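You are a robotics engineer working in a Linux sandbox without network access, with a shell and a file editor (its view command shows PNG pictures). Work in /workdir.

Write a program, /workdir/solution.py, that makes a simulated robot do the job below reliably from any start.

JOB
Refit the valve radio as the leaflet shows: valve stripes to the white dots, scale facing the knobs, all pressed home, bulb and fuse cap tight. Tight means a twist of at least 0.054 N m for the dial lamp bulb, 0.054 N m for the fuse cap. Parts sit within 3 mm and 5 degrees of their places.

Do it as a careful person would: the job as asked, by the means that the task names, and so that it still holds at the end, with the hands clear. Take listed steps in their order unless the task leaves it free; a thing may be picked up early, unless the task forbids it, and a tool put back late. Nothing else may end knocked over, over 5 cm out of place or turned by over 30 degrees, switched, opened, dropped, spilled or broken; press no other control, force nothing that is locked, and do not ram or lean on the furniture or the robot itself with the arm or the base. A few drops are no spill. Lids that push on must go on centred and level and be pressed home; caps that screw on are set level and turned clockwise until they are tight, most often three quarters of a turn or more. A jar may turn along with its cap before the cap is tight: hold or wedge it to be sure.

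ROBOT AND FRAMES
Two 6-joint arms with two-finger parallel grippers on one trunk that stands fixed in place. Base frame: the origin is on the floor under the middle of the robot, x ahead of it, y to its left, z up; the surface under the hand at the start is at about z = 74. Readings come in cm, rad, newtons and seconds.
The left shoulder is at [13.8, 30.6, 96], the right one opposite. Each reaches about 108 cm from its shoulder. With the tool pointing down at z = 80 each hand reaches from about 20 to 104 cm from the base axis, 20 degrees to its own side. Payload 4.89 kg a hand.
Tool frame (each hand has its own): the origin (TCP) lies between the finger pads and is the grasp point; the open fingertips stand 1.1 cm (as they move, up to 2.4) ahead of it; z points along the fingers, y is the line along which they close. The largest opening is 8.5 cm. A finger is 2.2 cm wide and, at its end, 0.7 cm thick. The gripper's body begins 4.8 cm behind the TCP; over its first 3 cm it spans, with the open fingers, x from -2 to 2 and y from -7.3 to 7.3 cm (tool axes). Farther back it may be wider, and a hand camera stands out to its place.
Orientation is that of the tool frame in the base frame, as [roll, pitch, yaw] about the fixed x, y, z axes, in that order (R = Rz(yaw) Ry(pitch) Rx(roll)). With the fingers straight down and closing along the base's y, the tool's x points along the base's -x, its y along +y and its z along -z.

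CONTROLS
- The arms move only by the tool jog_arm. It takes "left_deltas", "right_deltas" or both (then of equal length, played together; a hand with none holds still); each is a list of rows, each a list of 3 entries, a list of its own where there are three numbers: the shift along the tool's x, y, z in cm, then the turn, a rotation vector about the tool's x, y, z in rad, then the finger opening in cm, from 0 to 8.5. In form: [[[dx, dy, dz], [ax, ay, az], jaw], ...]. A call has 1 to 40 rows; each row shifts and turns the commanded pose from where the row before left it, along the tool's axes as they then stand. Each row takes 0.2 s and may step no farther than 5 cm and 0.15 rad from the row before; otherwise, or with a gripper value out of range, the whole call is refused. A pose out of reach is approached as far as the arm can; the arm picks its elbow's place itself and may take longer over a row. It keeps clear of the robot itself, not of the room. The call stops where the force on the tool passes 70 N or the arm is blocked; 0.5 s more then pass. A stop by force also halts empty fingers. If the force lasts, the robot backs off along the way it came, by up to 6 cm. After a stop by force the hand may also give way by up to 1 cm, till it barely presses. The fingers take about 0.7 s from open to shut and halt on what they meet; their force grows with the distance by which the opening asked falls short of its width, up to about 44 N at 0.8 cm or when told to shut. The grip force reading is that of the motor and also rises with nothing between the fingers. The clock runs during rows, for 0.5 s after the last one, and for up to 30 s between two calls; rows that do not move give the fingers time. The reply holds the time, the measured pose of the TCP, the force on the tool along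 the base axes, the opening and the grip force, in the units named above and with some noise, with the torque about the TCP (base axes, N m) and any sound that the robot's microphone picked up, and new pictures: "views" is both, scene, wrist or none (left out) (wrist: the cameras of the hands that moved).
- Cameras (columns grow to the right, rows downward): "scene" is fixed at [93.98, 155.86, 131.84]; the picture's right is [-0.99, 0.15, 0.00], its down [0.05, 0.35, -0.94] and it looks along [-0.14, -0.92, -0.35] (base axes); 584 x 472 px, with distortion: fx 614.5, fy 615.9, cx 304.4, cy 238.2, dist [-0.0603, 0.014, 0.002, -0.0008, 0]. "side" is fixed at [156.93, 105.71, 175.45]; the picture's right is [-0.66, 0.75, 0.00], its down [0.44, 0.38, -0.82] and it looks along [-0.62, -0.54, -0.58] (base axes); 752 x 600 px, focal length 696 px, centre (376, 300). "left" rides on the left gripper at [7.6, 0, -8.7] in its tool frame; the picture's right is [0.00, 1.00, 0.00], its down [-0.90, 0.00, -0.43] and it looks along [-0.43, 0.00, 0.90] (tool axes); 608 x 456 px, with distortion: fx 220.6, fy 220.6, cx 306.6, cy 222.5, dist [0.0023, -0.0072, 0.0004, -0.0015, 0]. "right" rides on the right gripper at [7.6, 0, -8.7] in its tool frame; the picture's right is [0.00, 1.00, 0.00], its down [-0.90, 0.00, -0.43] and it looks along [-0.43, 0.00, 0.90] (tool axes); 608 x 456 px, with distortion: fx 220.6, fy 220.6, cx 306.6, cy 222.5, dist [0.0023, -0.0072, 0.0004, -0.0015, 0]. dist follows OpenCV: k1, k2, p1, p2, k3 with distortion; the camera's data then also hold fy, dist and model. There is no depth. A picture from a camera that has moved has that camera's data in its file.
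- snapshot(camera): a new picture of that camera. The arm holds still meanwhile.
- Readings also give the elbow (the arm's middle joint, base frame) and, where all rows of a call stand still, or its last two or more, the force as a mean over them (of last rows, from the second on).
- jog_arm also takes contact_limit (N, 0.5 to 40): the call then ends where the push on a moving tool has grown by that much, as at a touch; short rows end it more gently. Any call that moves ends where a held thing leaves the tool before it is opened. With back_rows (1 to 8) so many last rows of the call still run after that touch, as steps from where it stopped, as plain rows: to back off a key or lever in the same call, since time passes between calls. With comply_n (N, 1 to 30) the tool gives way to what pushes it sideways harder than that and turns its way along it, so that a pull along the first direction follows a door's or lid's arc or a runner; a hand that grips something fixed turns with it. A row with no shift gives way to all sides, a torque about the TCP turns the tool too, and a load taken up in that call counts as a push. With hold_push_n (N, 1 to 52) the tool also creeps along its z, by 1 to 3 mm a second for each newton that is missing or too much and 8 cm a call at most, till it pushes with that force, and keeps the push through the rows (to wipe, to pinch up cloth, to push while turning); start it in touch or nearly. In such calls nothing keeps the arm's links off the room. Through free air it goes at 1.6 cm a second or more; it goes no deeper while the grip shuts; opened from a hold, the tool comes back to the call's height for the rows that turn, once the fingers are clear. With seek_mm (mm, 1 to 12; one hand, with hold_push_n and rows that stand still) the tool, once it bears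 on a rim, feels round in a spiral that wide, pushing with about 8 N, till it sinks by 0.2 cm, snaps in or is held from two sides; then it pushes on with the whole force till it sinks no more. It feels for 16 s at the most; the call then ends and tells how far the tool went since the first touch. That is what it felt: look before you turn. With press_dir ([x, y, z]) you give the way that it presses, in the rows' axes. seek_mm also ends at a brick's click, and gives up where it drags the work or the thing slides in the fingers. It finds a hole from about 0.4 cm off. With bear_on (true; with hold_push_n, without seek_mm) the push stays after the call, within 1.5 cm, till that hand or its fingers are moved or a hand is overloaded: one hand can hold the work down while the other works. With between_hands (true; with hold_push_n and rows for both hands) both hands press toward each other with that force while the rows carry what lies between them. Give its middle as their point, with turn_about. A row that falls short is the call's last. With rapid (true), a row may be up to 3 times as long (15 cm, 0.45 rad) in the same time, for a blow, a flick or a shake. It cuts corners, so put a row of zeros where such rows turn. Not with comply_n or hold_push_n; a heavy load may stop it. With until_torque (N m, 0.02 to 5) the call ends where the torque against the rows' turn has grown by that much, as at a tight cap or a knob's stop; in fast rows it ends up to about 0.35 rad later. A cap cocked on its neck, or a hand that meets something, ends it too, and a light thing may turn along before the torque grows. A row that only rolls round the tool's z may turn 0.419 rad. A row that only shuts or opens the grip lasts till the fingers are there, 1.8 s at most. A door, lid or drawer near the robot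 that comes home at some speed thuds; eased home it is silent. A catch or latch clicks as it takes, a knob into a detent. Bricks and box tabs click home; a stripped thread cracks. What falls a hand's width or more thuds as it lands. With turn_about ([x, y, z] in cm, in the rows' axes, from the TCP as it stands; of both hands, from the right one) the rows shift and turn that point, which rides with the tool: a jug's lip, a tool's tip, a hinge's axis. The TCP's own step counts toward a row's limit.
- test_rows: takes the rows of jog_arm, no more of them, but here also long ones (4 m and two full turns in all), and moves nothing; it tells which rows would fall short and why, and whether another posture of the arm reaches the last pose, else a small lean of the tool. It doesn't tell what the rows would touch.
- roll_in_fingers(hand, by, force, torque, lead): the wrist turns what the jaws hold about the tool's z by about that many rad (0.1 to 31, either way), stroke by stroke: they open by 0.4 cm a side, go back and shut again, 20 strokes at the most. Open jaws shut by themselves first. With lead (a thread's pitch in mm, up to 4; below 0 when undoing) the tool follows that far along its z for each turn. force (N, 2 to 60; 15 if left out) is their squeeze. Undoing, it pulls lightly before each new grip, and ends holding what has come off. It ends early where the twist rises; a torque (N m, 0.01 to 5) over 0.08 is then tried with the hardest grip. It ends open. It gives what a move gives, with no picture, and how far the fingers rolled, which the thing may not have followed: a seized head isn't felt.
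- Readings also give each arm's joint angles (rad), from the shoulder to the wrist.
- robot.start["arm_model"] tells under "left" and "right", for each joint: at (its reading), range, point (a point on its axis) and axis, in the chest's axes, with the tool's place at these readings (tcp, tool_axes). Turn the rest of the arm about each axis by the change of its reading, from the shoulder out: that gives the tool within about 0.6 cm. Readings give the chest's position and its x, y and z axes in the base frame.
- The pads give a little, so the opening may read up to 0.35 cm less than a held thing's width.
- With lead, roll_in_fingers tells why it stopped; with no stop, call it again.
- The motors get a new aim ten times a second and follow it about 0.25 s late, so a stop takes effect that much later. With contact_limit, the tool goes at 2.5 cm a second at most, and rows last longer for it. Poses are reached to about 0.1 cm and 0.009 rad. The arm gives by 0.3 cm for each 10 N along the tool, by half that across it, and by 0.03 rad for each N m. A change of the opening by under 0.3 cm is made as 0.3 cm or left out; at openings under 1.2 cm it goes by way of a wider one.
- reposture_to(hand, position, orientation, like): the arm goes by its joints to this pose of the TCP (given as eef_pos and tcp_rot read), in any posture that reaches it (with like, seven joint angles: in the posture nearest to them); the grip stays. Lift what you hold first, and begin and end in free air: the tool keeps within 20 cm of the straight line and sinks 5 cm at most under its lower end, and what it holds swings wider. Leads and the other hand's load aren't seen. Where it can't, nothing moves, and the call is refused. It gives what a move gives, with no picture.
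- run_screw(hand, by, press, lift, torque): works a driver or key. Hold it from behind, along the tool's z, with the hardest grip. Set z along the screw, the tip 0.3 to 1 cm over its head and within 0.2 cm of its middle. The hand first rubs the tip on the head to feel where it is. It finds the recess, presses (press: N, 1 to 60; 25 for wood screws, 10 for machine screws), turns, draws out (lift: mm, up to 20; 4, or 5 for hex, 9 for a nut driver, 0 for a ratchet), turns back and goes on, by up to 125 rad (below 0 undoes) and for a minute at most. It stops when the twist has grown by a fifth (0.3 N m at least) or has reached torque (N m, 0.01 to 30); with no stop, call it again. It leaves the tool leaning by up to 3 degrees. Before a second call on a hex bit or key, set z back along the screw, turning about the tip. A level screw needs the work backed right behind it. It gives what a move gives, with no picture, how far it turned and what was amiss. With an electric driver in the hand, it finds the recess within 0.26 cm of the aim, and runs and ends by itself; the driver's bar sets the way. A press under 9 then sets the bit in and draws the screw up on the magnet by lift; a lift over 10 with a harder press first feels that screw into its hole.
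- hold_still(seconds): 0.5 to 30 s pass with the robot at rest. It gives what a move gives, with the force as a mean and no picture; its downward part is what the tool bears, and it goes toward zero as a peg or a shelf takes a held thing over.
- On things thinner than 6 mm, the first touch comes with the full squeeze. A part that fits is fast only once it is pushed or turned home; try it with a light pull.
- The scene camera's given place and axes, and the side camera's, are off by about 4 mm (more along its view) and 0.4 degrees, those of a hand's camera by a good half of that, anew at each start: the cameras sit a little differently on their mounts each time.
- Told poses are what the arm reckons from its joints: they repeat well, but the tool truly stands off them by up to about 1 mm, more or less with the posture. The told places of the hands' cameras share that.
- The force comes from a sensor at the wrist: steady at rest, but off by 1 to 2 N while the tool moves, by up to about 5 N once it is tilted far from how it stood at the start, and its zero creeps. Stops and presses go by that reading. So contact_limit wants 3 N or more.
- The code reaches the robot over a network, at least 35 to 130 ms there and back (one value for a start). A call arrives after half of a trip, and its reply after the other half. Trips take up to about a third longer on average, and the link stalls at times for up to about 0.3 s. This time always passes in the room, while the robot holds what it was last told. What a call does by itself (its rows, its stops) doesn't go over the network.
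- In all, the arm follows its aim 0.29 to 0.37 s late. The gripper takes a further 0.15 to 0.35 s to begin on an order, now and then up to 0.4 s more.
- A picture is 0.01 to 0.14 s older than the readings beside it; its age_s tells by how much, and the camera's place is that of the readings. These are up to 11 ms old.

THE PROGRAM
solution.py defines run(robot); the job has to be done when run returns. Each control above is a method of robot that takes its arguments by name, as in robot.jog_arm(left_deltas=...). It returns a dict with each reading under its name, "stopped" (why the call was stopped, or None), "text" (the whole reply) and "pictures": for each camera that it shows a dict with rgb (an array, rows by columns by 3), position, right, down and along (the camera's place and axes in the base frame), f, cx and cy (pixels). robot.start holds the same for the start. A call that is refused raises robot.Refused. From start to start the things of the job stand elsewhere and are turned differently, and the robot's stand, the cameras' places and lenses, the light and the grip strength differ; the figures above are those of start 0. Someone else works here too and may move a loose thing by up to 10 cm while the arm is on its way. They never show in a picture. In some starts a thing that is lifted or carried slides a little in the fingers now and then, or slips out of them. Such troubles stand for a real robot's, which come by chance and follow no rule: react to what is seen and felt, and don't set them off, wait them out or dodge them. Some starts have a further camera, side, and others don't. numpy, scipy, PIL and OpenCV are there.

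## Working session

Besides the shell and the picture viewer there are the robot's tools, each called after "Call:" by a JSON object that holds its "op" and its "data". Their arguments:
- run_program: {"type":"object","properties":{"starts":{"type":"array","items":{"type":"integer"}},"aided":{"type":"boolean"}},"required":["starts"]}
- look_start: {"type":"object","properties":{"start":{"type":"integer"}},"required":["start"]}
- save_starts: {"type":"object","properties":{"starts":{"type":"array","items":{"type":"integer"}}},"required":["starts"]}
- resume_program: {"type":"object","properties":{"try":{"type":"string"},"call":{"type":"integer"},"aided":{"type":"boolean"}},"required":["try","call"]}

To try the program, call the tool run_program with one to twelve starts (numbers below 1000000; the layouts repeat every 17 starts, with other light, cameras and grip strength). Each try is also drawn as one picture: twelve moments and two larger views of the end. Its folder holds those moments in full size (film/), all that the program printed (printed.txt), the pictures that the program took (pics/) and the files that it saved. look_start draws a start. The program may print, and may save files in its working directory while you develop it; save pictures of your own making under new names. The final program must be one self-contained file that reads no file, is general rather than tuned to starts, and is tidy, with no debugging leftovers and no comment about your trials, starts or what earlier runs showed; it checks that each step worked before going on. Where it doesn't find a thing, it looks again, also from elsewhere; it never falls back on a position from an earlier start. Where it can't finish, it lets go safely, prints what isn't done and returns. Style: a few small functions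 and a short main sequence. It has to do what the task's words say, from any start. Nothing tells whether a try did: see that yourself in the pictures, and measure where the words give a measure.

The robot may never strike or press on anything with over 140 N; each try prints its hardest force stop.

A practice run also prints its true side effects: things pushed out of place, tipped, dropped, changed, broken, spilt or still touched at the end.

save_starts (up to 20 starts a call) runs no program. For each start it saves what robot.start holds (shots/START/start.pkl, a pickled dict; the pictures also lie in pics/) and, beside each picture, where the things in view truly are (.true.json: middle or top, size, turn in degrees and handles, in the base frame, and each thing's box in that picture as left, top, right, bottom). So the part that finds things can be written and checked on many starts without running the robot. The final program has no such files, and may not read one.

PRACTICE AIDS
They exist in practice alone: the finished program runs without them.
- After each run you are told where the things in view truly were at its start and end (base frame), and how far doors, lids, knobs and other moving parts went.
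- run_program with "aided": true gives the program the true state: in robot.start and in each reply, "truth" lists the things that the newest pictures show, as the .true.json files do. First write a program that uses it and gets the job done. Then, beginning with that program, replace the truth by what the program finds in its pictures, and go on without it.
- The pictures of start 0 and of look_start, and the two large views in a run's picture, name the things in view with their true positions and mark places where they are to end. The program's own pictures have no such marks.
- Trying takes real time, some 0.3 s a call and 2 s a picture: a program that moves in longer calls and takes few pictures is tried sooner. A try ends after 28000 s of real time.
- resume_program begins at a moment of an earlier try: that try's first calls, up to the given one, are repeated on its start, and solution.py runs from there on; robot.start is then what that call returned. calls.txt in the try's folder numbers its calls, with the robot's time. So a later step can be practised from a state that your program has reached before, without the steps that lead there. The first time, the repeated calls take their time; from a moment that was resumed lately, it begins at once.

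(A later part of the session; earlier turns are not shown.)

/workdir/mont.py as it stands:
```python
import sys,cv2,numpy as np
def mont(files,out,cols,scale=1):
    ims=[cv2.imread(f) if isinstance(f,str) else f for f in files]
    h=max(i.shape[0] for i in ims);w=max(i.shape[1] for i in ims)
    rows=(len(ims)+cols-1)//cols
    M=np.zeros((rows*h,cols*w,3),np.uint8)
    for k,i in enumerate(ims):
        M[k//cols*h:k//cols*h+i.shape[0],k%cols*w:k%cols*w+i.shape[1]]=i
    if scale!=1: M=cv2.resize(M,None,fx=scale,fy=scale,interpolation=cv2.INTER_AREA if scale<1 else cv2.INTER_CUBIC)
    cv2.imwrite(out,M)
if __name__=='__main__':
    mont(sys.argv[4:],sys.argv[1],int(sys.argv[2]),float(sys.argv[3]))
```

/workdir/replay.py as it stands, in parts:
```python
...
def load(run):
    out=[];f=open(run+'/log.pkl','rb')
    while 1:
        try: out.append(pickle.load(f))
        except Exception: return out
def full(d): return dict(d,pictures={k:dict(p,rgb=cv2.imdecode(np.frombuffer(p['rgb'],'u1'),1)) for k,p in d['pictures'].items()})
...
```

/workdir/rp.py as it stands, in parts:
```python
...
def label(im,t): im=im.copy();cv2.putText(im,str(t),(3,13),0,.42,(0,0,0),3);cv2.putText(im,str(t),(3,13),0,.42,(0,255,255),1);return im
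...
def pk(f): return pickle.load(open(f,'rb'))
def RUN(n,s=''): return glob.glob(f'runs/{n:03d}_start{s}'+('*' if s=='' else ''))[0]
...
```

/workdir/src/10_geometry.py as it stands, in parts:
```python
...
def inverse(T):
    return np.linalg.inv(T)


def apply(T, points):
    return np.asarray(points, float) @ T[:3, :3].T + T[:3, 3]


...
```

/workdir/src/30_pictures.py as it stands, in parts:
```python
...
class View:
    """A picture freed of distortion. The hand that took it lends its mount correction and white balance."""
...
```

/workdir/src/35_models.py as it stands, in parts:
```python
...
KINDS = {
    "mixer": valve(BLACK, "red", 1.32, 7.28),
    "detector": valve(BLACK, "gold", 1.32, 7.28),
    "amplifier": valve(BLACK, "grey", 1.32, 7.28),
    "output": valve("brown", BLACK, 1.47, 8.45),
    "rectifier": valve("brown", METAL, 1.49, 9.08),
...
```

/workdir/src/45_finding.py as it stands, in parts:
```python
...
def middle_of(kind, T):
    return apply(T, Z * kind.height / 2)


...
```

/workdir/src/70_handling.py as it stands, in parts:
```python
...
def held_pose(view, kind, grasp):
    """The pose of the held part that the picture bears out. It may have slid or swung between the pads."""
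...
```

```bash
cd /workdir; cat dbg.py dbg_wraps.py mk.sh rp.py ed.py replay.py redump.sh
```

```text
# ---- development logging (not part of the final program)
import pickle,time,os,traceback,copy,io
np.set_printoptions(precision=2,suppress=True,linewidth=220)
def _off(r): return type(r).__name__=='Replay'
class _Rec:
    def __init__(s,robot,n=0):
        s.r,s.n,s.t,s.truth=robot,n,robot.start['time'],{}
        s.start,s.Refused=robot.start,robot.Refused
        s.f=open('log.pkl','wb') if not _off(robot) else None
        s.put('start',{},robot.start)
    def put(s,name,kw,d):
        s.t=d.get('time',s.t)
        if d.get('truth') and name in('snapshot','start'):
            s.truth.update({k:t for k,t in s.truth.items()});names=[t['name'] for t in d['truth']]
            for i,t in enumerate(d['truth']): s.truth[t['name']+str(names[:i].count(t['name']))]=t
        s.last=d
        if s.f:
            e=dict(d);e['pictures']={k:dict(p,rgb=cv2.imencode('.png',np.ascontiguousarray(p['rgb']))[1].tobytes()) for k,p in (d.get('pictures') or {}).items()}
            pickle.dump((s.n,name,kw,e),s.f);s.f.flush()
    def __getattr__(s,name):
        def call(**kw):
            d=getattr(s.r,name)(**kw);s.n+=1;s.put(name,kw,d)
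            x=[l for l in d.get('text','').split('\n') if l.startswith('heard')]
            if x: _log('   ',*x)
            return d
        return call
_R=None;_depth=[0];_LOG=None
def _log(*a):
    global _LOG
    line='%4d %4.0fs c%3.0f '%(_R.n,_R.t,time.process_time())+'  '*_depth[0]+' '.join(map(str,a))
    if _off(_R.r): print(line)
    else:
        _LOG=_LOG or open('log.txt','w');_LOG.write(line+'\n');_LOG.flush()
def _p(T):
    if T is None: return 'None'
    return '(%.2f %.2f %.2f %s)'%(*T[:3,3],('up yaw%.0f tilt%.1f'%(np.degrees(yaw_of(T)),np.degrees(np.arccos(min(1,T[2,2]))))) if T[2,2]>.9 else 'ax%.0f el%.0f'%(np.degrees(np.arctan2(T[1,2],T[0,2])),np.degrees(np.arcsin(T[2,2]))))
def _g(m):
    if m is None: return 'None'
    return 'tilt%.0f z%.1f x%.1f w%.2f sl%.1f c%.1f goal%s'%(np.degrees(np.arccos(np.clip(-m.hold[2,2],-1,1))),m.hold[2,3],np.hypot(*m.hold[:2,3]),m.width,m.slack,m.cost,_p(m.goal))
def _wrap(name,before=None,after=None):
    f=globals().get(name) if '.' not in name else getattr(globals()[name.split('.')[0]],name.split('.')[1])
    if f is None: return
    def g(*a,**k):
        if before: _log(name,before(*a,**k))
        _depth[0]+=bool(before)
        try: r=f(*a,**k)
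        except Trouble as e:
            if not getattr(e,'seen',0): _log('!!',name,e);e.seen=1
            raise
        finally: _depth[0]-=bool(before)
        if after: _log(name+' ->',after(r,*a,**k))
        return r
    if '.' in name: setattr(globals()[name.split('.')[0]],name.split('.')[1],g)
    else: globals()[name]=g
def _err(part):
    "nearest truth item of that name"
    if part.T is None: return ''
    key={'plug':'plug','fuse':'mains','bulb':'#','fuse cap':'#'}.get(part.name,part.name)
    c=[t for n,t in _R.truth.items() if key in n and 'centre' in t]
    if not c: return ''
    t=min(c,key=lambda t:np.linalg.norm(part.middle-t['centre']))
    return 'err%s tyaw%s ttilt%s'%(part.middle-t['centre'],t.get('yaw'),t.get('tilt'))
def _dump(bench,tag):
    if _off(_R.r) and not os.environ.get('DUMP'): return
    r=bench.hand.robot;bench.hand.robot=None;rep=bench.hand.reply;bench.hand.reply=None
    d=dict(n=_R.n,hand=dict(bench.hand.__dict__),parts=[dict(p.__dict__) for p in bench.parts],rest={k:v for k,v in bench.__dict__.items() if k not in('hand','parts','load','grasp','gripped')})
    d['truth']=_R.truth
    if bench.load: d['load']=bench.parts.index(bench.load),dict(bench.grasp.__dict__)
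    pickle.dump(d,open(f'{OPT.get("dir",".")}/state_{tag}.pkl','wb'));bench.hand.robot,bench.hand.reply=r,rep
def _restore(robot,f):
    d=pickle.load(open(f,'rb'));hand=Hand.__new__(Hand);hand.__dict__.update(d['hand']);hand.robot=robot
    if not _off(robot.r): hand.read(robot.start)
    bench=Bench(hand);bench.__dict__.update(d['rest'])
    for p,q in zip(bench.parts,d['parts']):
        for k in q:
            if k not in('place','home','depth','free','touch','pressed'): setattr(p,k,q[k])
    if 'load' in d: bench.load,bench.grasp=bench.parts[d['load'][0]],Grasp(**d['load'][1])
    robot.truth=d.get('truth',robot.truth);robot.n=d['n'];return bench
exec(open('/workdir/dbg_wraps.py').read())
_run=run
class _GiveUp(Exception): pass
_troubles=[0];_recover=recover
def recover(*a,**k):
    _troubles[0]+=1
    try: _recover(*a,**k)
    finally:
        if _troubles[0]>=OPT.get('troubles',99): raise _GiveUp()
def run(robot):
    global _R
    _R=_Rec(robot)
    if not _off(robot): open('opt.txt','w').write(repr(OPT))
    try:
        if 'state' in OPT or 'only' in OPT or 'upto' in OPT:
            if 'state' in OPT: bench=_restore(_R,OPT['state'].replace('/workdir/','') if _off(robot) else OPT['state'])
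            else:
                bench=overview([Hand(_R,'left'),Hand(_R,'right')]);calibrate(bench);survey(bench)
            only=OPT.get('only',range(OPT.get('upto',19)))
            if isinstance(only,dict): only=only.get(int((OPT.get('dir') or os.getcwd()).split('start')[-1].split('_')[0]),range(19))
            failed=[]
            for i,part in enumerate(bench.parts):
                if not part.fitted and i in only:
                    _troubles[0]=0
                    try: fit(bench,part)
                    except (Trouble,_GiveUp) as e: failed.append(part.name);_log('GAVE UP',part.name,e)
            print('failed',failed)
            bench.hand.line(shift(z=max(0.0, 100 - bench.hand.tool[2, 3])) @ bench.hand.tool)
            _dump(bench,'end')
            if 'collect' in OPT: _collect(bench)
        else: _run(_R)
    except Exception: 
        print(traceback.format_exc()[-300:]);_log(traceback.format_exc())
    print('calls',_R.n,'time',_R.t,'cpu',round(time.process_time()))
def _collect(bench):
    names={'aerial':'aerial','coil can':'coil','capacitor':'capac','detector':'detector','output':'output','rectifier':'rectifier','mixer':'mixer','amplifier':'amplifier','plug':'plug','fuse':'mains'}
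    pts=[(np.array(t['centre'],float),t['tilt']<30) for t in _R.start['truth'] if any(k in t['name'] for k in names.values())]
    pts+=[(p.middle,is_upright(p.T)) for p in (bench.parts[5],bench.parts[11],bench.parts[15],bench.parts[16]) if p.T is not None]
    for p in bench.parts:
        if p.T is not None and np.linalg.norm(p.middle-bench.frames['deck'][:3,3])>55: p.T=None
    for m,up in pts:
        side=unit((shoulder(bench.hand.side)-m)*(1,1,0))
        try: look_at(bench,m,Z*15+11*side if up else Z*18)
        except Trouble as e: _log('no look',m)
_wrap('overview',lambda h:'',lambda b,h:(b.hand.name,{k:_p(v) for k,v in b.frames.items()}))
_wrap('calibrate',None,lambda r,b:(b.hand.mount[:3,3],rotvec(b.hand.mount)*57.3,_p(b.frames['deck']),[(t['centre'],t['yaw']) for n,t in _R.truth.items() if 'chassis' in n]))
_wrap('survey',lambda b,*a:'',lambda r,b,*a:({k:_p(v) for k,v in b.frames.items()},len(b.bystanders)))
_wrap('Bench.find_parts',None,lambda r,b,ps,*a:('\n'+' '*22).join(f'{p.name} {_p(p.T)} r{p.rating:.2f} {_err(p)}' for p in ps))
_wrap('inspect',lambda b,p:(_dump(b,'i%d'%_R.n),p.name)[1],lambda r,b,p:f'{_p(p.T)} roll_known {p.roll_known} {_err(p)}')
_nm=next_move
def next_move(b,*a,**k): _dump(b,'n%d'%_R.n);return _nm(b,*a,**k)
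_wrap('next_move',None,lambda r,b,p,o,*a:f'{len(o)} options; {_g(r[0])} seat={r[1]}')
_wrap('pick',lambda b,p,g,v:_g(g),lambda r,b,*a:f'{r} open {b.hand.opening}')
def _ml(b): _dump(b,'m%d'%_R.n);_ml.h=b.grasp.hold.copy();_ml.d=b.frames['deck'].copy();return ''
_wrap('measure_load',_ml,lambda r,b:f'hold change {(_ml.h@inverse(b.grasp.hold))[:3,3]} {rotvec(_ml.h@inverse(b.grasp.hold))*57.3} deck {(inverse(_ml.d)@b.frames["deck"])[:3,3]} {_err(replace(b.load,T=b.hand.tool@inverse(b.grasp.hold)))}')
_wrap('set_in',lambda b,g,*a:(_p(g),np.round(a,2).tolist()))
_wrap('ease_down',None,lambda r,h,*a:f'height {r[0]:.2f} lever {r[1][:2]} at {h.tool[:3,3]}')
_wrap('drag_plan',None,lambda r,*a:r and r[1:])
_wrap('drag',lambda *a:'')
_wrap('screw_tight',lambda *a:'',lambda r,b,p:f'ok {p.screwed:.1f}')
_wrap('recover',lambda *a:'')
def _fit(b,p): _dump(b,'%02d'%b.parts.index(p));return '#%d %s'%(b.parts.index(p),p.name)
_wrap('fit',_fit)
_wrap('Bench.find_fixtures',None,lambda r,b,*a:{k:np.round(v,2).tolist() for k,v in b.scores.items()})
_wrap('travel')
_wrap('press_home',lambda *a:'')
_wrap('stripe_roll',None,lambda r,v,T,*a:r if r is None else '%.0f -> %s'%(np.degrees(r),_p(T@turn(Z*r))))
_wrap('pin_roll',None,lambda r,v,k,T,*a:r if r is None else '%.0f -> %s'%(np.degrees(r),_p(T@turn(Z*r))))
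#!/bin/bash
# ./mk.sh [options as python dict]  -> debug build;  ./mk.sh final -> clean build
if [ "$1" == "final" ]; then cat src/[0-8]*.py > solution.py; else
(cat src/[0-8]*.py; echo; echo; echo "OPT=dict($1)"; cat dbg.py) > solution.py; fi
python -c "import ast;ast.parse(open('solution.py').read())"
import replay,numpy as np,cv2,sys,pickle,glob,time
from mont import mont
G=replay.env();globals().update({k:v for k,v in G.items() if k[:2]!='__'});P=G['_p']
def label(im,t): im=im.copy();cv2.putText(im,str(t),(3,13),0,.42,(0,0,0),3);cv2.putText(im,str(t),(3,13),0,.42,(0,255,255),1);return im
def draw(view,items=(),zoom=3,half=None,centre=None,gamma=.7):
    im=(255*(view.rgb/255)**gamma).astype('u1')[:,:,::-1]
    if half:
        c=np.round(view.project(np.array(centre,float))).astype(int);o=c-half
        im=cv2.warpAffine(im,np.array([[1.,0,-o[0]],[0,1,-o[1]]]),(2*half,2*half))
    else:o=np.zeros(2)
    im=cv2.resize(im,None,fx=zoom,fy=zoom,interpolation=cv2.INTER_CUBIC)
    for pieces,T in items:
        pts,n=outline(view,pieces,T)
        for u in (view.project(apply(T,pts))-o+.5)*zoom-.5:
            if 0<=u[0]<im.shape[1]-1 and 0<=u[1]<im.shape[0]-1: im[int(u[1]+.5),int(u[0]+.5)]=(0,255,0)
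    return im
def pk(f): return pickle.load(open(f,'rb'))
def RUN(n,s=''): return glob.glob(f'runs/{n:03d}_start{s}'+('*' if s=='' else ''))[0]
def dr(view,items=(),zoom=4,half=50,centre=None,gamma=.7):
    im=draw(view,items,zoom,half,centre,gamma);m=(im==(0,255,0)).all(-1);im[cv2.dilate(m.astype('u1'),np.ones((2,2)))>0]=(0,255,0);return im
def ST(n,s,tag):
    run=RUN(n,s);return run,replay.state(G,run,tag)
def sub(f,a,b,n=1):
    import glob
    f=glob.glob(f'/workdir/src/{f}*')[0] if f[0].isdigit() else f
    s=open(f).read();assert s.count(a)>=1,(f,a);assert n==0 or s.count(a)==n,(f,a,s.count(a));open(f,'w').write(s.replace(a,b))
def fn(f,name,new):
    "replace a top-level def (or a method if name starts with '.')"
    import glob,re
    f=glob.glob(f'/workdir/src/{f}*')[0];s=open(f).read()
    if name[0]=='.': m=re.search(r'^    def %s\(.*?(?=^    (def |@)|^\S|\Z)'%name[1:],s,re.S|re.M);tail='\n\n' if re.match(r'    \S',s[m.end():]) else '\n\n\n'
    else: m=re.search(r'^def %s\(.*?(?=^(def |@|class |# ---|[A-Z_]+ = )|\Z)'%name,s,re.S|re.M);tail='\n\n\n'
    open(f,'w').write(s[:m.start()]+(new.strip('\n')+tail if new else '')+s[m.end():])
"""python replay.py runs/NNN_startS [state tag] : replays recorded replies through the current code"""
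import os,sys,pickle,glob,numpy as np,cv2
def load(run):
    out=[];f=open(run+'/log.pkl','rb')
    while 1:
        try: out.append(pickle.load(f))
        except Exception: return out
def full(d): return dict(d,pictures={k:dict(p,rgb=cv2.imdecode(np.frombuffer(p['rgb'],'u1'),1)) for k,p in d['pictures'].items()})
class Diverged(Exception): pass
class Replay:
    offline=1
    class Refused(Exception): pass
    def __init__(s,run,n=0):
        s.L=load(run);s.start=full(s.L[0][3]);s.i=1
        if n: s.i=[i for i,e in enumerate(s.L) if e[0]>n][0]
    def __getattr__(s,name):
        def call(**kw):
            if s.i>=len(s.L) or s.L[s.i][1]!=name: raise Diverged(f'{s.i} wanted {name}')
            s.i+=1;return full(s.L[s.i-1][3])
        return call
def env(opt={}):
    G={'OPT':opt,'__name__':'sol'}
    for f in sorted(glob.glob(os.environ.get('SRC','/workdir/src')+'/[0-8]*.py'))+['/workdir/dbg.py']: exec(compile(open(f).read(),f,'exec'),G)
    return G
def views(G,run,a=0,b=10**9,hand=None):
    "{call: View} for the snapshots of a run"
    out={};last={}
    class H: mount=np.eye(4);grey=np.float32([106,101,91])
    for n,name,kw,d in load(run):
        if 'left_eef_pos' in d: last=d
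        if a<=n<=b and name=='snapshot':
            for k,p in full(d)['pictures'].items():
                out[n]=G['View'](p,hand or H,G['pose'](last[k+'_eef_pos'],G['Rotation'].from_euler('xyz',last[k+'_tcp_rot']).as_matrix()),last[k+'_opening'])
    return out
def state(G,run,tag):
    R=G['_Rec'](Replay(run));G['_R']=R;return G['_restore'](R,f'{run}/state_{tag}.pkl')
if __name__=='__main__':
    run=sys.argv[1];opt=eval(open(run+'/opt.txt').read());opt['dir']=run;n=0
    if len(sys.argv)>2: opt['state']=f'{run}/state_{sys.argv[2]}.pkl';n=pickle.load(open(opt['state'],'rb'))['n']
    env(opt)['run'](Replay(run,n))
export OMP_NUM_THREADS=1 DUMP=1 SRC=/workdir/bak/src_029
for s in "$@"; do python replay.py runs/029_start$s > v/rd$s.txt 2>&1; done
```

```bash
cd /workdir; ps aux | grep -E "replay|redump" | grep -v grep; cat pl.sh lg.sh fc.py tx.py calls.py; for s in 34 35 36 37 38 42 43 45 46 47 48 49; do echo $s $(ls runs/029_start$s/state_m* 2>/dev/null | wc -l); done
```

```text
agent     7349  0.0  0.1   5260  4244 ?        S    17:11   0:00 bash redump.sh 35 38 43 46 48 37
agent     7351  0.0  0.1   5260  4224 ?        S    17:11   0:00 bash redump.sh 42 45 47 34 36 49
#!/bin/bash
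# pl.sh RUN START N [lines]: log of part N (survey listings dropped)
sed -n "/fit #$3 /,/fit #$(($3+1)) /p" runs/$(printf %03d $1)_start$2/log.txt | grep -v '^      *[a-z]' | sed 's/ c *[0-9]* / /; s/  */ /g; s/Bench.find_parts ->/found/; s/roll_known/rk/; s/ up yaw/ y/g; s/ tilt0.0)/)/g; s/hold change/dh/' | grep -v 'measure_load $\| inspect [a-z]\| pick tilt\| recover $' | sed "s/np.float64//g; s/9999999[0-9]*//g" | cut -c1-${W:-170} | head -${4:-40}
#!/bin/bash
# lg.sh RUN START [pattern]: log from the first fit (or pattern) on
sed -n "/${3:-fit #}/,\$p" runs/$(printf %03d $1)_start$2/log.txt | cut -c1-${W:-190} | sed 's/ c *[0-9]* / /'
"fc.py RUN START a b: relative pose/force rows"
import replay,sys,glob,numpy as np
run=glob.glob('runs/%03d_start%s'%(int(sys.argv[1]),sys.argv[2]))[0];a,b=int(sys.argv[3]),int(sys.argv[4])
h='right' if int(sys.argv[2])%17 in(5,9) else 'left';p0=None
from scipy.spatial.transform import Rotation as R
for n,name,kw,d in replay.load(run):
    if a<=n<=b and name!='snapshot':
        p,F,T=[np.array(d[h+k]) for k in('_eef_pos','_wrist_force','_torque')];r=R.from_euler('xyz',d[h+'_tcp_rot'])
        if name=='hold_still': p0,F0,T0,r0=p,F,T,r;print(n,'hold',p);continue
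        if p0 is None: continue
        print(n,'d %5.2f %5.2f %5.2f'%tuple(p-p0),'yaw %4.1f'%np.degrees((r*r0.inv()).as_rotvec()[2]),'F %4.1f %4.1f %4.1f'%tuple(F-F0),'T %5.2f %5.2f %5.2f'%tuple(T-T0),'SNAP'*('snap' in d['text']))
import replay,sys,glob
run=glob.glob('runs/%03d_start%s'%(int(sys.argv[1]),sys.argv[2]))[0]
for n,name,kw,d in replay.load(run):
    if str(n) in sys.argv[3:]: print(n,[l for l in d['text'].split('\n') if not l.startswith(('left_','right_','chest','time')) or 'joint' in l],d.get('stopped'))
import replay,sys,glob,numpy as np
np.set_printoptions(precision=2,suppress=True,linewidth=200)
run=glob.glob('runs/%03d_start%s'%(int(sys.argv[1]),sys.argv[2]))[0];a,b=int(sys.argv[3]),int(sys.argv[4])
h='right' if int(sys.argv[2])%17 in(5,9) else 'left'
for n,name,kw,d in replay.load(run):
    if a<=n<=b:
        if name=='snapshot': print(n,'snap');continue
        rows=kw.get(h+'_deltas',[])
        print(n,name[:4],len(rows),rows and round(rows[-1][2],2),{k:v for k,v in kw.items() if 'deltas' not in k and k not in('press_dir','hand')} or '','p',np.array(d[h+'_eef_pos']),'F',np.array(d[h+'_wrist_force']),'T',np.array(d[h+'_torque']).round(3).tolist(),'o',d[h+'_opening'],d[h+'_grasp_force'],(d.get('stopped') or '')[:60],*[l[:150] for l in d['text'].split('\n') if name!='jog_arm' and name!='hold_still' and not l.startswith(('left','right','chest','time')) or l.startswith('heard')])
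34 0
35 27
36 0
37 0
38 0
42 29
43 0
45 5
46 0
47 0
48 0
49 0
```

```bash
cd /workdir; sleep 570; ls v/rd*
```

```text
v/rd34.txt
v/rd35.txt
v/rd36.txt
v/rd38.txt
v/rd42.txt
v/rd43.txt
v/rd45.txt
v/rd46.txt
v/rd47.txt
v/rd48.txt
v/rd49.txt
```

```bash
cd /workdir; sleep 500; ls v/rd*; ps aux | grep -E "replay" | grep -v grep
```

```text
v/rd34.txt
v/rd35.txt
v/rd36.txt
v/rd37.txt
v/rd38.txt
v/rd42.txt
v/rd43.txt
v/rd45.txt
v/rd46.txt
v/rd47.txt
v/rd48.txt
v/rd49.txt
```

```bash
cd /workdir; cat > h1.py <<'EOF'
"collect in-hand cases of a run: python h1.py RUN starts..."
from rp import *
import re,os
RUNN=int(sys.argv[1]);cases=[]
key=lambda n:{'plug':'plug','fuse':'mains','bulb':'#','fuse cap':'#','coil can':'coil','screening can':'screening'}.get(n,n)
for s in sys.argv[2:]:
    run=RUN(RUNN,s);L=replay.load(run);by={e[0]:e for e in L}
    picks=[int(l.split()[0]) for l in open(run+'/log.txt') if ' pick -> True' in l]
    first={}
    for n in sorted(int(re.findall(r'_m(\d+)',f)[0]) for f in glob.glob(run+'/state_m*')):
        d=pk(f'{run}/state_m{n}.pkl')
        if n+1 not in by or by[n+1][1]!='snapshot' or 'load' not in d: continue
        snap=by[n+1][3];last=by[n][3];h=d['hand']['name']
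        pk_=max(p for p in picks if p<=n) if any(p<=n for p in picks) else -1
        first.setdefault(pk_,d['load'][1]['hold'])
        name=d['parts'][d['load'][0]]['name']
        tr=[t for t in snap.get('truth',[]) if key(name) in t['name'] and 'centre' in t]
        cases.append(dict(s=int(s),n=n,name=name,hold0=first[pk_],hold=d['load'][1]['hold'],width=d['load'][1]['width'],pic=snap['pictures'][h],tool=d['hand']['tool'],opening=d['hand']['opening'],mount=d['hand']['mount'],grey=d['hand']['grey'],truth=tr,pick=pk_,frames=d['rest']['frames']))
pickle.dump(cases,open(f'v/hand{RUNN}.pkl','wb'));print(len(cases))
EOF
python h1.py 29 34 35 36 37 38 42 43 45 46 47 48 49
cat > h2.py <<'EOF'
from rp import *
C=pk('v/hand29.pkl')
def mk(c):
    class H: mount=c['mount'];grey=c['grey']
    return View(replay.full(dict(pictures={'a':c['pic']}))['pictures']['a'],H,c['tool'],c['opening'])
def terr(c,T):
    k=KINDS[c['name']];m=middle_of(k,T)
    if not c['truth']: return None,None
    t=min(c['truth'],key=lambda t:np.linalg.norm(m-t['centre']))
    return (m-t['centre'])@c['tool'][:3,:3],t
if __name__=='__main__':
  for i,c in enumerate(C):
    T=c['tool']@inverse(c['hold0']);e,t=terr(c,T)
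    if e is not None and np.linalg.norm(e)>.22:
        print(i,c['s'],c['n'],c['name'],'err(tool)',e,'tilt',t['tilt'],'exp %.0f'%np.degrees(np.arccos(T[2,2])),'w%.2f o%.2f'%(c['width'],c['opening']))
EOF
python h2.py
```

```text
415
2 34 187 coil can err(tool) [-0.21 -0.01 -0.34] tilt 1 exp 0 w2.99 o2.99
7 34 430 capacitor err(tool) [ 0.52 -0.04 -0.54] tilt 1 exp 0 w3.10 o3.10
8 34 662 capacitor err(tool) [ 0.41  0.02 -0.56] tilt 3 exp 0 w3.10 o3.10
22 34 1747 mixer err(tool) [-0.09  0.    0.34] tilt 0 exp 0 w2.59 o2.59
33 34 2259 knob err(tool) [-10.84  24.63  -5.75] tilt 0 exp 0 w2.92 o2.92
35 34 2334 knob err(tool) [ 4.54 -4.66 -2.89] tilt 0 exp 0 w2.92 o2.92
41 35 434 coil can err(tool) [ 0.24  0.06 -0.11] tilt 2 exp 0 w3.00 o3.00
42 35 632 coil can err(tool) [ 0.23  0.05 -0.14] tilt 7 exp 8 w3.00 o3.00
65 35 2795 screening can err(tool) [0.  0.  0.6] tilt 0 exp 1 w3.92 o3.88
70 35 3026 knob err(tool) [-10.87  29.35  -5.86] tilt 0 exp 0 w2.96 o2.96
73 36 71 aerial err(tool) [-0.15 -0.01 -0.37] tilt 0 exp 0 w1.00 o1.00
75 36 174 coil can err(tool) [ 0.12 -0.06 -0.34] tilt 1 exp 0 w3.00 o3.00
76 36 209 coil can err(tool) [-0.24 -0.05 -0.23] tilt 2 exp 0 w3.00 o3.00
96 36 1233 knob err(tool) [-16.43  23.48  -5.72] tilt 0 exp 0 w3.00 o3.00
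98 36 1306 knob err(tool) [ 4.64 -4.62 -2.95] tilt 0 exp 0 w3.00 o3.00
100 37 110 scale err(tool) [-0.08  0.   -1.34] tilt 0 exp 0 w0.41 o0.41
101 37 206 scale err(tool) [-0.45 -0.04 -1.13] tilt 6 exp 0 w0.41 o0.41
102 37 261 scale err(tool) [-0.34 -0.02 -1.16] tilt 5 exp 0 w0.41 o0.41
103 37 299 scale err(tool) [-0.43 -0.02 -1.11] tilt 5 exp 0 w0.41 o0.41
104 37 336 scale err(tool) [-0.42 -0.01 -1.08] tilt 5 exp 0 w0.41 o0.41
105 37 408 scale err(tool) [-0.37 -0.03 -1.1 ] tilt 5 exp 0 w0.41 o0.41
106 37 429 scale err(tool) [-0.43 -0.03 -1.08] tilt 5 exp 0 w0.41 o0.41
107 37 449 scale err(tool) [-0.35 -0.02 -1.13] tilt 5 exp 0 w0.41 o0.41
108 37 506 scale err(tool) [-0.35 -0.07 -1.17] tilt 5 exp 0 w0.41 o0.41
109 37 527 scale err(tool) [-0.37 -0.04 -1.13] tilt 5 exp 0 w0.41 o0.41
110 37 563 scale err(tool) [-0.36 -0.04 -1.14] tilt 5 exp 0 w0.41 o0.41
111 37 587 scale err(tool) [-0.35  0.05 -1.17] tilt 5 exp 0 w0.41 o0.41
112 37 627 scale err(tool) [-0.15  0.02 -1.09] tilt 1 exp 0 w0.41 o0.41
113 37 658 scale err(tool) [-0.1  -0.03 -1.07] tilt 0 exp 0 w0.41 o0.41
114 37 680 scale err(tool) [-0.19  0.01 -1.09] tilt 0 exp 0 w0.41 o0.41
115 37 717 scale err(tool) [-0.09 -0.06 -1.13] tilt 0 exp 0 w0.41 o0.41
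116 37 739 scale err(tool) [-0.12 -0.02 -1.17] tilt 0 exp 0 w0.41 o0.41
117 37 764 scale err(tool) [-0.15 -0.05 -1.07] tilt 1 exp 0 w0.41 o0.41
118 37 792 scale err(tool) [-0.13 -0.   -1.08] tilt 0 exp 0 w0.41 o0.41
119 37 813 scale err(tool) [-0.1   0.02 -1.09] tilt 0 exp 0 w0.41 o0.41
120 37 834 scale err(tool) [-0.14  0.05 -1.11] tilt 0 exp 0 w0.41 o0.41
121 37 855 scale err(tool) [-0.11  0.04 -1.12] tilt 1 exp 0 w0.41 o0.41
122 37 875 scale err(tool) [-0.12 -0.03 -1.04] tilt 0 exp 0 w0.41 o0.41
123 37 896 scale err(tool) [-0.13  0.01 -1.06] tilt 0 exp 0 w0.41 o0.41
124 37 920 scale err(tool) [-0.16 -0.02 -1.13] tilt 0 exp 0 w0.41 o0.41
125 37 942 scale err(tool) [-0.13  0.02 -1.13] tilt 1 exp 0 w0.41 o0.41
126 37 965 scale err(tool) [-0.16 -0.03 -1.13] tilt 1 exp 0 w0.41 o0.41
127 37 988 scale err(tool) [-0.14  0.01 -1.06] tilt 0 exp 0 w0.41 o0.41
128 37 1009 scale err(tool) [-0.16 -0.03 -1.09] tilt 0 exp 0 w0.41 o0.41
129 37 1031 scale err(tool) [-0.18  0.01 -1.12] tilt 0 exp 0 w0.41 o0.41
130 37 1056 scale err(tool) [-0.06  0.03 -1.08] tilt 0 exp 0 w0.41 o0.41
131 37 1076 scale err(tool) [-0.1   0.   -1.05] tilt 0 exp 0 w0.41 o0.41
132 37 1098 scale err(tool) [-0.11  0.03 -1.08] tilt 0 exp 0 w0.41 o0.41
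133 37 1123 scale err(tool) [-0.16 -0.03 -1.05] tilt 0 exp 0 w0.41 o0.41
134 37 1145 scale err(tool) [-0.11  0.05 -1.07] tilt 0 exp 0 w0.41 o0.41
135 37 1167 scale err(tool) [-0.15 -0.04 -1.11] tilt 1 exp 0 w0.41 o0.41
136 37 1188 scale err(tool) [-0.1   0.03 -1.02] tilt 0 exp 0 w0.41 o0.41
137 37 1209 scale err(tool) [-0.11  0.01 -1.04] tilt 0 exp 0 w0.41 o0.41
138 37 1233 scale err(tool) [-0.09 -0.05 -1.08] tilt 0 exp 0 w0.41 o0.41
139 37 1255 scale err(tool) [-0.14 -0.   -1.02] tilt 0 exp 0 w0.41 o0.41
140 37 1286 scale err(tool) [-0.11 -0.01 -1.09] tilt 0 exp 0 w0.41 o0.41
141 37 1309 scale err(tool) [-0.09 -0.03 -1.07] tilt 0 exp 0 w0.41 o0.41
142 37 1330 scale err(tool) [-0.09  0.05 -1.04] tilt 0 exp 0 w0.41 o0.41
143 37 1352 scale err(tool) [-0.09 -0.01 -1.04] tilt 0 exp 0 w0.41 o0.41
144 37 1374 scale err(tool) [-0.13  0.03 -1.08] tilt 0 exp 0 w0.41 o0.41
145 37 1398 scale err(tool) [-0.07 -0.03 -1.1 ] tilt 0 exp 0 w0.41 o0.41
146 37 1419 scale err(tool) [-0.13 -0.03 -1.07] tilt 0 exp 0 w0.41 o0.41
147 37 1442 scale err(tool) [-0.14 -0.05 -1.1 ] tilt 1 exp 0 w0.41 o0.41
148 37 1466 scale err(tool) [-0.14 -0.01 -1.04] tilt 0 exp 0 w0.41 o0.41
149 37 1489 scale err(tool) [-0.17 -0.04 -1.07] tilt 1 exp 0 w0.41 o0.41
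150 37 1510 scale err(tool) [-0.14 -0.06 -1.09] tilt 0 exp 0 w0.41 o0.41
151 37 1534 scale err(tool) [-0.16  0.01 -1.04] tilt 0 exp 0 w0.41 o0.41
152 37 1556 scale err(tool) [-0.11  0.02 -1.12] tilt 0 exp 0 w0.41 o0.41
153 37 1636 scale err(tool) [-0.12 -0.   -1.05] tilt 0 exp 0 w0.41 o0.41
154 37 1658 scale err(tool) [-0.15 -0.06 -1.09] tilt 1 exp 0 w0.41 o0.41
160 38 277 capacitor err(tool) [0.06 0.02 0.28] tilt 1 exp 0 w3.09 o3.09
162 38 385 capacitor err(tool) [ 0.17 -0.1   0.11] tilt 90 exp 90 w3.04 o3.04
182 38 1399 mixer err(tool) [-0.17 -0.13 -0.12] tilt 0 exp 0 w2.69 o2.69
184 38 1479 amplifier err(tool) [0.1  0.04 0.25] tilt 1 exp 0 w2.83 o2.83
185 38 1529 amplifier err(tool) [0.2  0.15 0.04] tilt 0 exp 0 w2.60 o2.60
192 38 1848 knob err(tool) [-23.45  13.98  -5.78] tilt 0 exp 0 w2.92 o2.92
221 42 2164 knob err(tool) [-12.42  29.08  -5.6 ] tilt 0 exp 0 w3.00 o3.00
233 43 612 output err(tool) [ 0.2  0.  -0.3] tilt 1 exp 0 w2.92 o2.84
245 43 1397 plug err(tool) [-0.17 -0.03  0.17] tilt 1 exp 1 w2.81 o2.81
247 43 1510 knob err(tool) [-31.85  -0.11  -5.7 ] tilt 0 exp 0 w3.01 o2.95
280 45 1761 plug err(tool) [-0.09  0.04 -0.24] tilt 0 exp 0 w2.81 o2.81
281 45 1816 plug err(tool) [ 0.56 -0.05  0.92] tilt 179 exp 90 w2.81 o2.81
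282 45 1847 plug err(tool) [ 0.4  -0.01  0.65] tilt 180 exp 90 w2.81 o2.81
283 45 1879 plug err(tool) [-0.76 -0.04  0.26] tilt 179 exp 90 w2.81 o2.81
284 45 1912 plug err(tool) [-0.3   0.05  0.74] tilt 90 exp 0 w2.81 o2.81
286 45 2046 knob err(tool) [-2.94 12.42 -5.67] tilt 0 exp 0 w2.97 o2.97
305 46 838 amplifier err(tool) [-0.27  0.1  -0.1 ] tilt 1 exp 0 w2.62 o2.62
312 46 1199 fuse err(tool) [0.56 0.09 1.39] tilt 0 exp 0 w0.61 o0.61
315 46 1356 knob err(tool) [-14.96  20.89  -5.67] tilt 0 exp 0 w3.00 o3.00
316 46 1396 knob err(tool) [-10.46  16.39  -5.7 ] tilt 0 exp 0 w2.96 o2.96
340 47 1521 knob err(tool) [-8.53 29.96 -5.78] tilt 0 exp 0 w2.92 o2.92
342 47 1594 knob err(tool) [ 4.42 -4.73 -2.82] tilt 0 exp 0 w2.92 o2.92
343 48 71 aerial err(tool) [-0.25 -0.03 -0.36] tilt 0 exp 0 w1.00 o1.00
346 48 250 coil can err(tool) [ 0.19 -0.06 -0.17] tilt 3 exp 0 w3.00 o3.00
347 48 517 coil can err(tool) [-0.06 -0.06 -0.58] tilt 0 exp 0 w3.05 o3.00
352 48 851 output err(tool) [-0.44 -0.01 -0.77] tilt 90 exp 90 w2.67 o2.67
353 48 1028 output err(tool) [-0.48  0.01 -0.82] tilt 90 exp 90 w2.67 o2.65
354 48 1208 output err(tool) [-0.48  0.   -0.81] tilt 91 exp 91 w2.67 o2.65
355 48 1393 output err(tool) [-0.53  0.04 -0.83] tilt 90 exp 90 w2.67 o2.60
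362 48 2027 screening can err(tool) [0.18 0.   0.13] tilt 1 exp 0 w3.95 o3.95
364 48 2101 fuse err(tool) [ 0.08 -0.02 -0.26] tilt 0 exp 0 w0.60 o0.60
369 48 2653 knob err(tool) [-16.22  22.42  -5.75] tilt 0 exp 0 w3.00 o3.00
376 49 469 coil can err(tool) [-0.26  0.01 -0.07] tilt 1 exp 0 w3.00 o3.00
391 49 1158 screening can err(tool) [-0.14  0.01  0.8 ] tilt 0 exp 0 w3.95 o3.95
392 49 1181 screening can err(tool) [-0.1   0.    0.76] tilt 0 exp 0 w3.95 o3.95
393 49 1204 screening can err(tool) [-0.17 -0.06  0.8 ] tilt 0 exp 0 w3.95 o3.95
394 49 1227 screening can err(tool) [-0.17 -0.03  0.83] tilt 0 exp 0 w3.95 o3.95
395 49 1251 screening can err(tool) [-0.13 -0.09  0.79] tilt 1 exp 1 w3.95 o3.95
396 49 1274 screening can err(tool) [-0.13 -0.09  0.79] tilt 0 exp 0 w3.95 o3.95
397 49 1297 screening can err(tool) [-0.13 -0.02  0.86] tilt 1 exp 1 w3.95 o3.95
398 49 1321 screening can err(tool) [-0.13 -0.01  0.81] tilt 1 exp 1 w3.95 o3.95
399 49 1345 screening can err(tool) [-0.13 -0.02  0.79] tilt 1 exp 1 w3.95 o3.95
400 49 1368 screening can err(tool) [-0.13 -0.02  0.77] tilt 1 exp 1 w3.95 o3.95
401 49 1391 screening can err(tool) [-0.1  -0.06  0.8 ] tilt 1 exp 1 w3.95 o3.95
402 49 1414 screening can err(tool) [-0.11 -0.05  0.83] tilt 1 exp 1 w3.95 o3.95
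403 49 1438 screening can err(tool) [-0.11  0.03  0.86] tilt 1 exp 1 w3.95 o3.95
404 49 1462 screening can err(tool) [-0.13  0.01  0.87] tilt 1 exp 1 w3.95 o3.95
405 49 1485 screening can err(tool) [-0.16 -0.04  0.76] tilt 1 exp 1 w3.95 o3.95
406 49 1508 screening can err(tool) [-0.14 -0.    0.87] tilt 1 exp 1 w3.95 o3.95
407 49 1532 screening can err(tool) [-0.16 -0.    0.85] tilt 1 exp 1 w3.95 o3.95
408 49 1555 screening can err(tool) [-0.16 -0.05  0.87] tilt 1 exp 1 w3.95 o3.95
409 49 1579 screening can err(tool) [-0.08 -0.    0.79] tilt 1 exp 1 w3.95 o3.95
410 49 1603 screening can err(tool) [-0.13 -0.01  0.79] tilt 1 exp 1 w3.95 o3.95
411 49 1626 screening can err(tool) [-0.1  -0.01  0.82] tilt 1 exp 1 w3.95 o3.95
412 49 1649 screening can err(tool) [-0.11  0.02  0.87] tilt 1 exp 1 w3.95 o3.95
413 49 1673 screening can err(tool) [-0.1  -0.06  0.78] tilt 1 exp 1 w3.95 o3.95
414 49 1696 screening can err(tool) [-0.17 -0.03  0.86] tilt 1 exp 1 w3.95 o3.95
```

```bash
cd /workdir; cat > h3.py <<'EOF'
from h2 import *
from types import SimpleNamespace as NS
seen={};use=[]
for i,c in enumerate(C):
    k=(c['s'],c['pick']);seen[k]=seen.get(k,0)+1
    if seen[k]<=2: use.append(i)
pickle.dump(use,open('v/use29.pkl','wb'));print(len(use))
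ims=[];bad=[]
for i in use:
    c=C[i]
    if c['name']=='scale': continue
    v=mk(c);k=KINDS[c['name']];T0=c['tool']@inverse(c['hold0'])
    T=held_pose(v,k,NS(hold=c['hold0'],width=c['width']))
    d=np.linalg.norm(middle_of(k,T)-middle_of(k,T0));e,t=terr(c,T);e0,_=terr(c,T0)
    if e is not None and np.linalg.norm(e0)>3: e=e0=None
    if (e is None and d>.2) or (e is not None and np.linalg.norm(e)>.25):
        bad.append(i)
        im=dr(v,[(k.pieces,T0)],2,75,apply(c['tool'],Z*1.5));im2=dr(v,[(k.pieces,T)],2,75,apply(c['tool'],Z*1.5))
        im[(im2==(0,255,0)).all(-1)]=(0,0,255)
        ims.append(label(im,f"{i} {c['name']} e0 {np.linalg.norm(e0) if e is not None else -1:.2f} e {np.linalg.norm(e) if e is not None else d:.2f}"))
print(bad);mont(ims[:20],'v/a.png',5);mont(ims[20:40],'v/b.png',5)
EOF
time python h3.py
```

```text
335
[3, 4, 7, 8, 12, 15, 27, 29, 30, 36, 38, 41, 42, 51, 65, 67, 93, 157, 159, 160, 161, 188, 189, 199, 207, 218, 219, 230, 233, 243, 253, 255, 276, 277, 280, 281, 282, 283, 284, 294, 309, 310, 312, 335, 336, 347, 352, 353, 364, 372, 380, 391]
real	0m51.769s
user	0m51.847s
sys	0m0.574s
```

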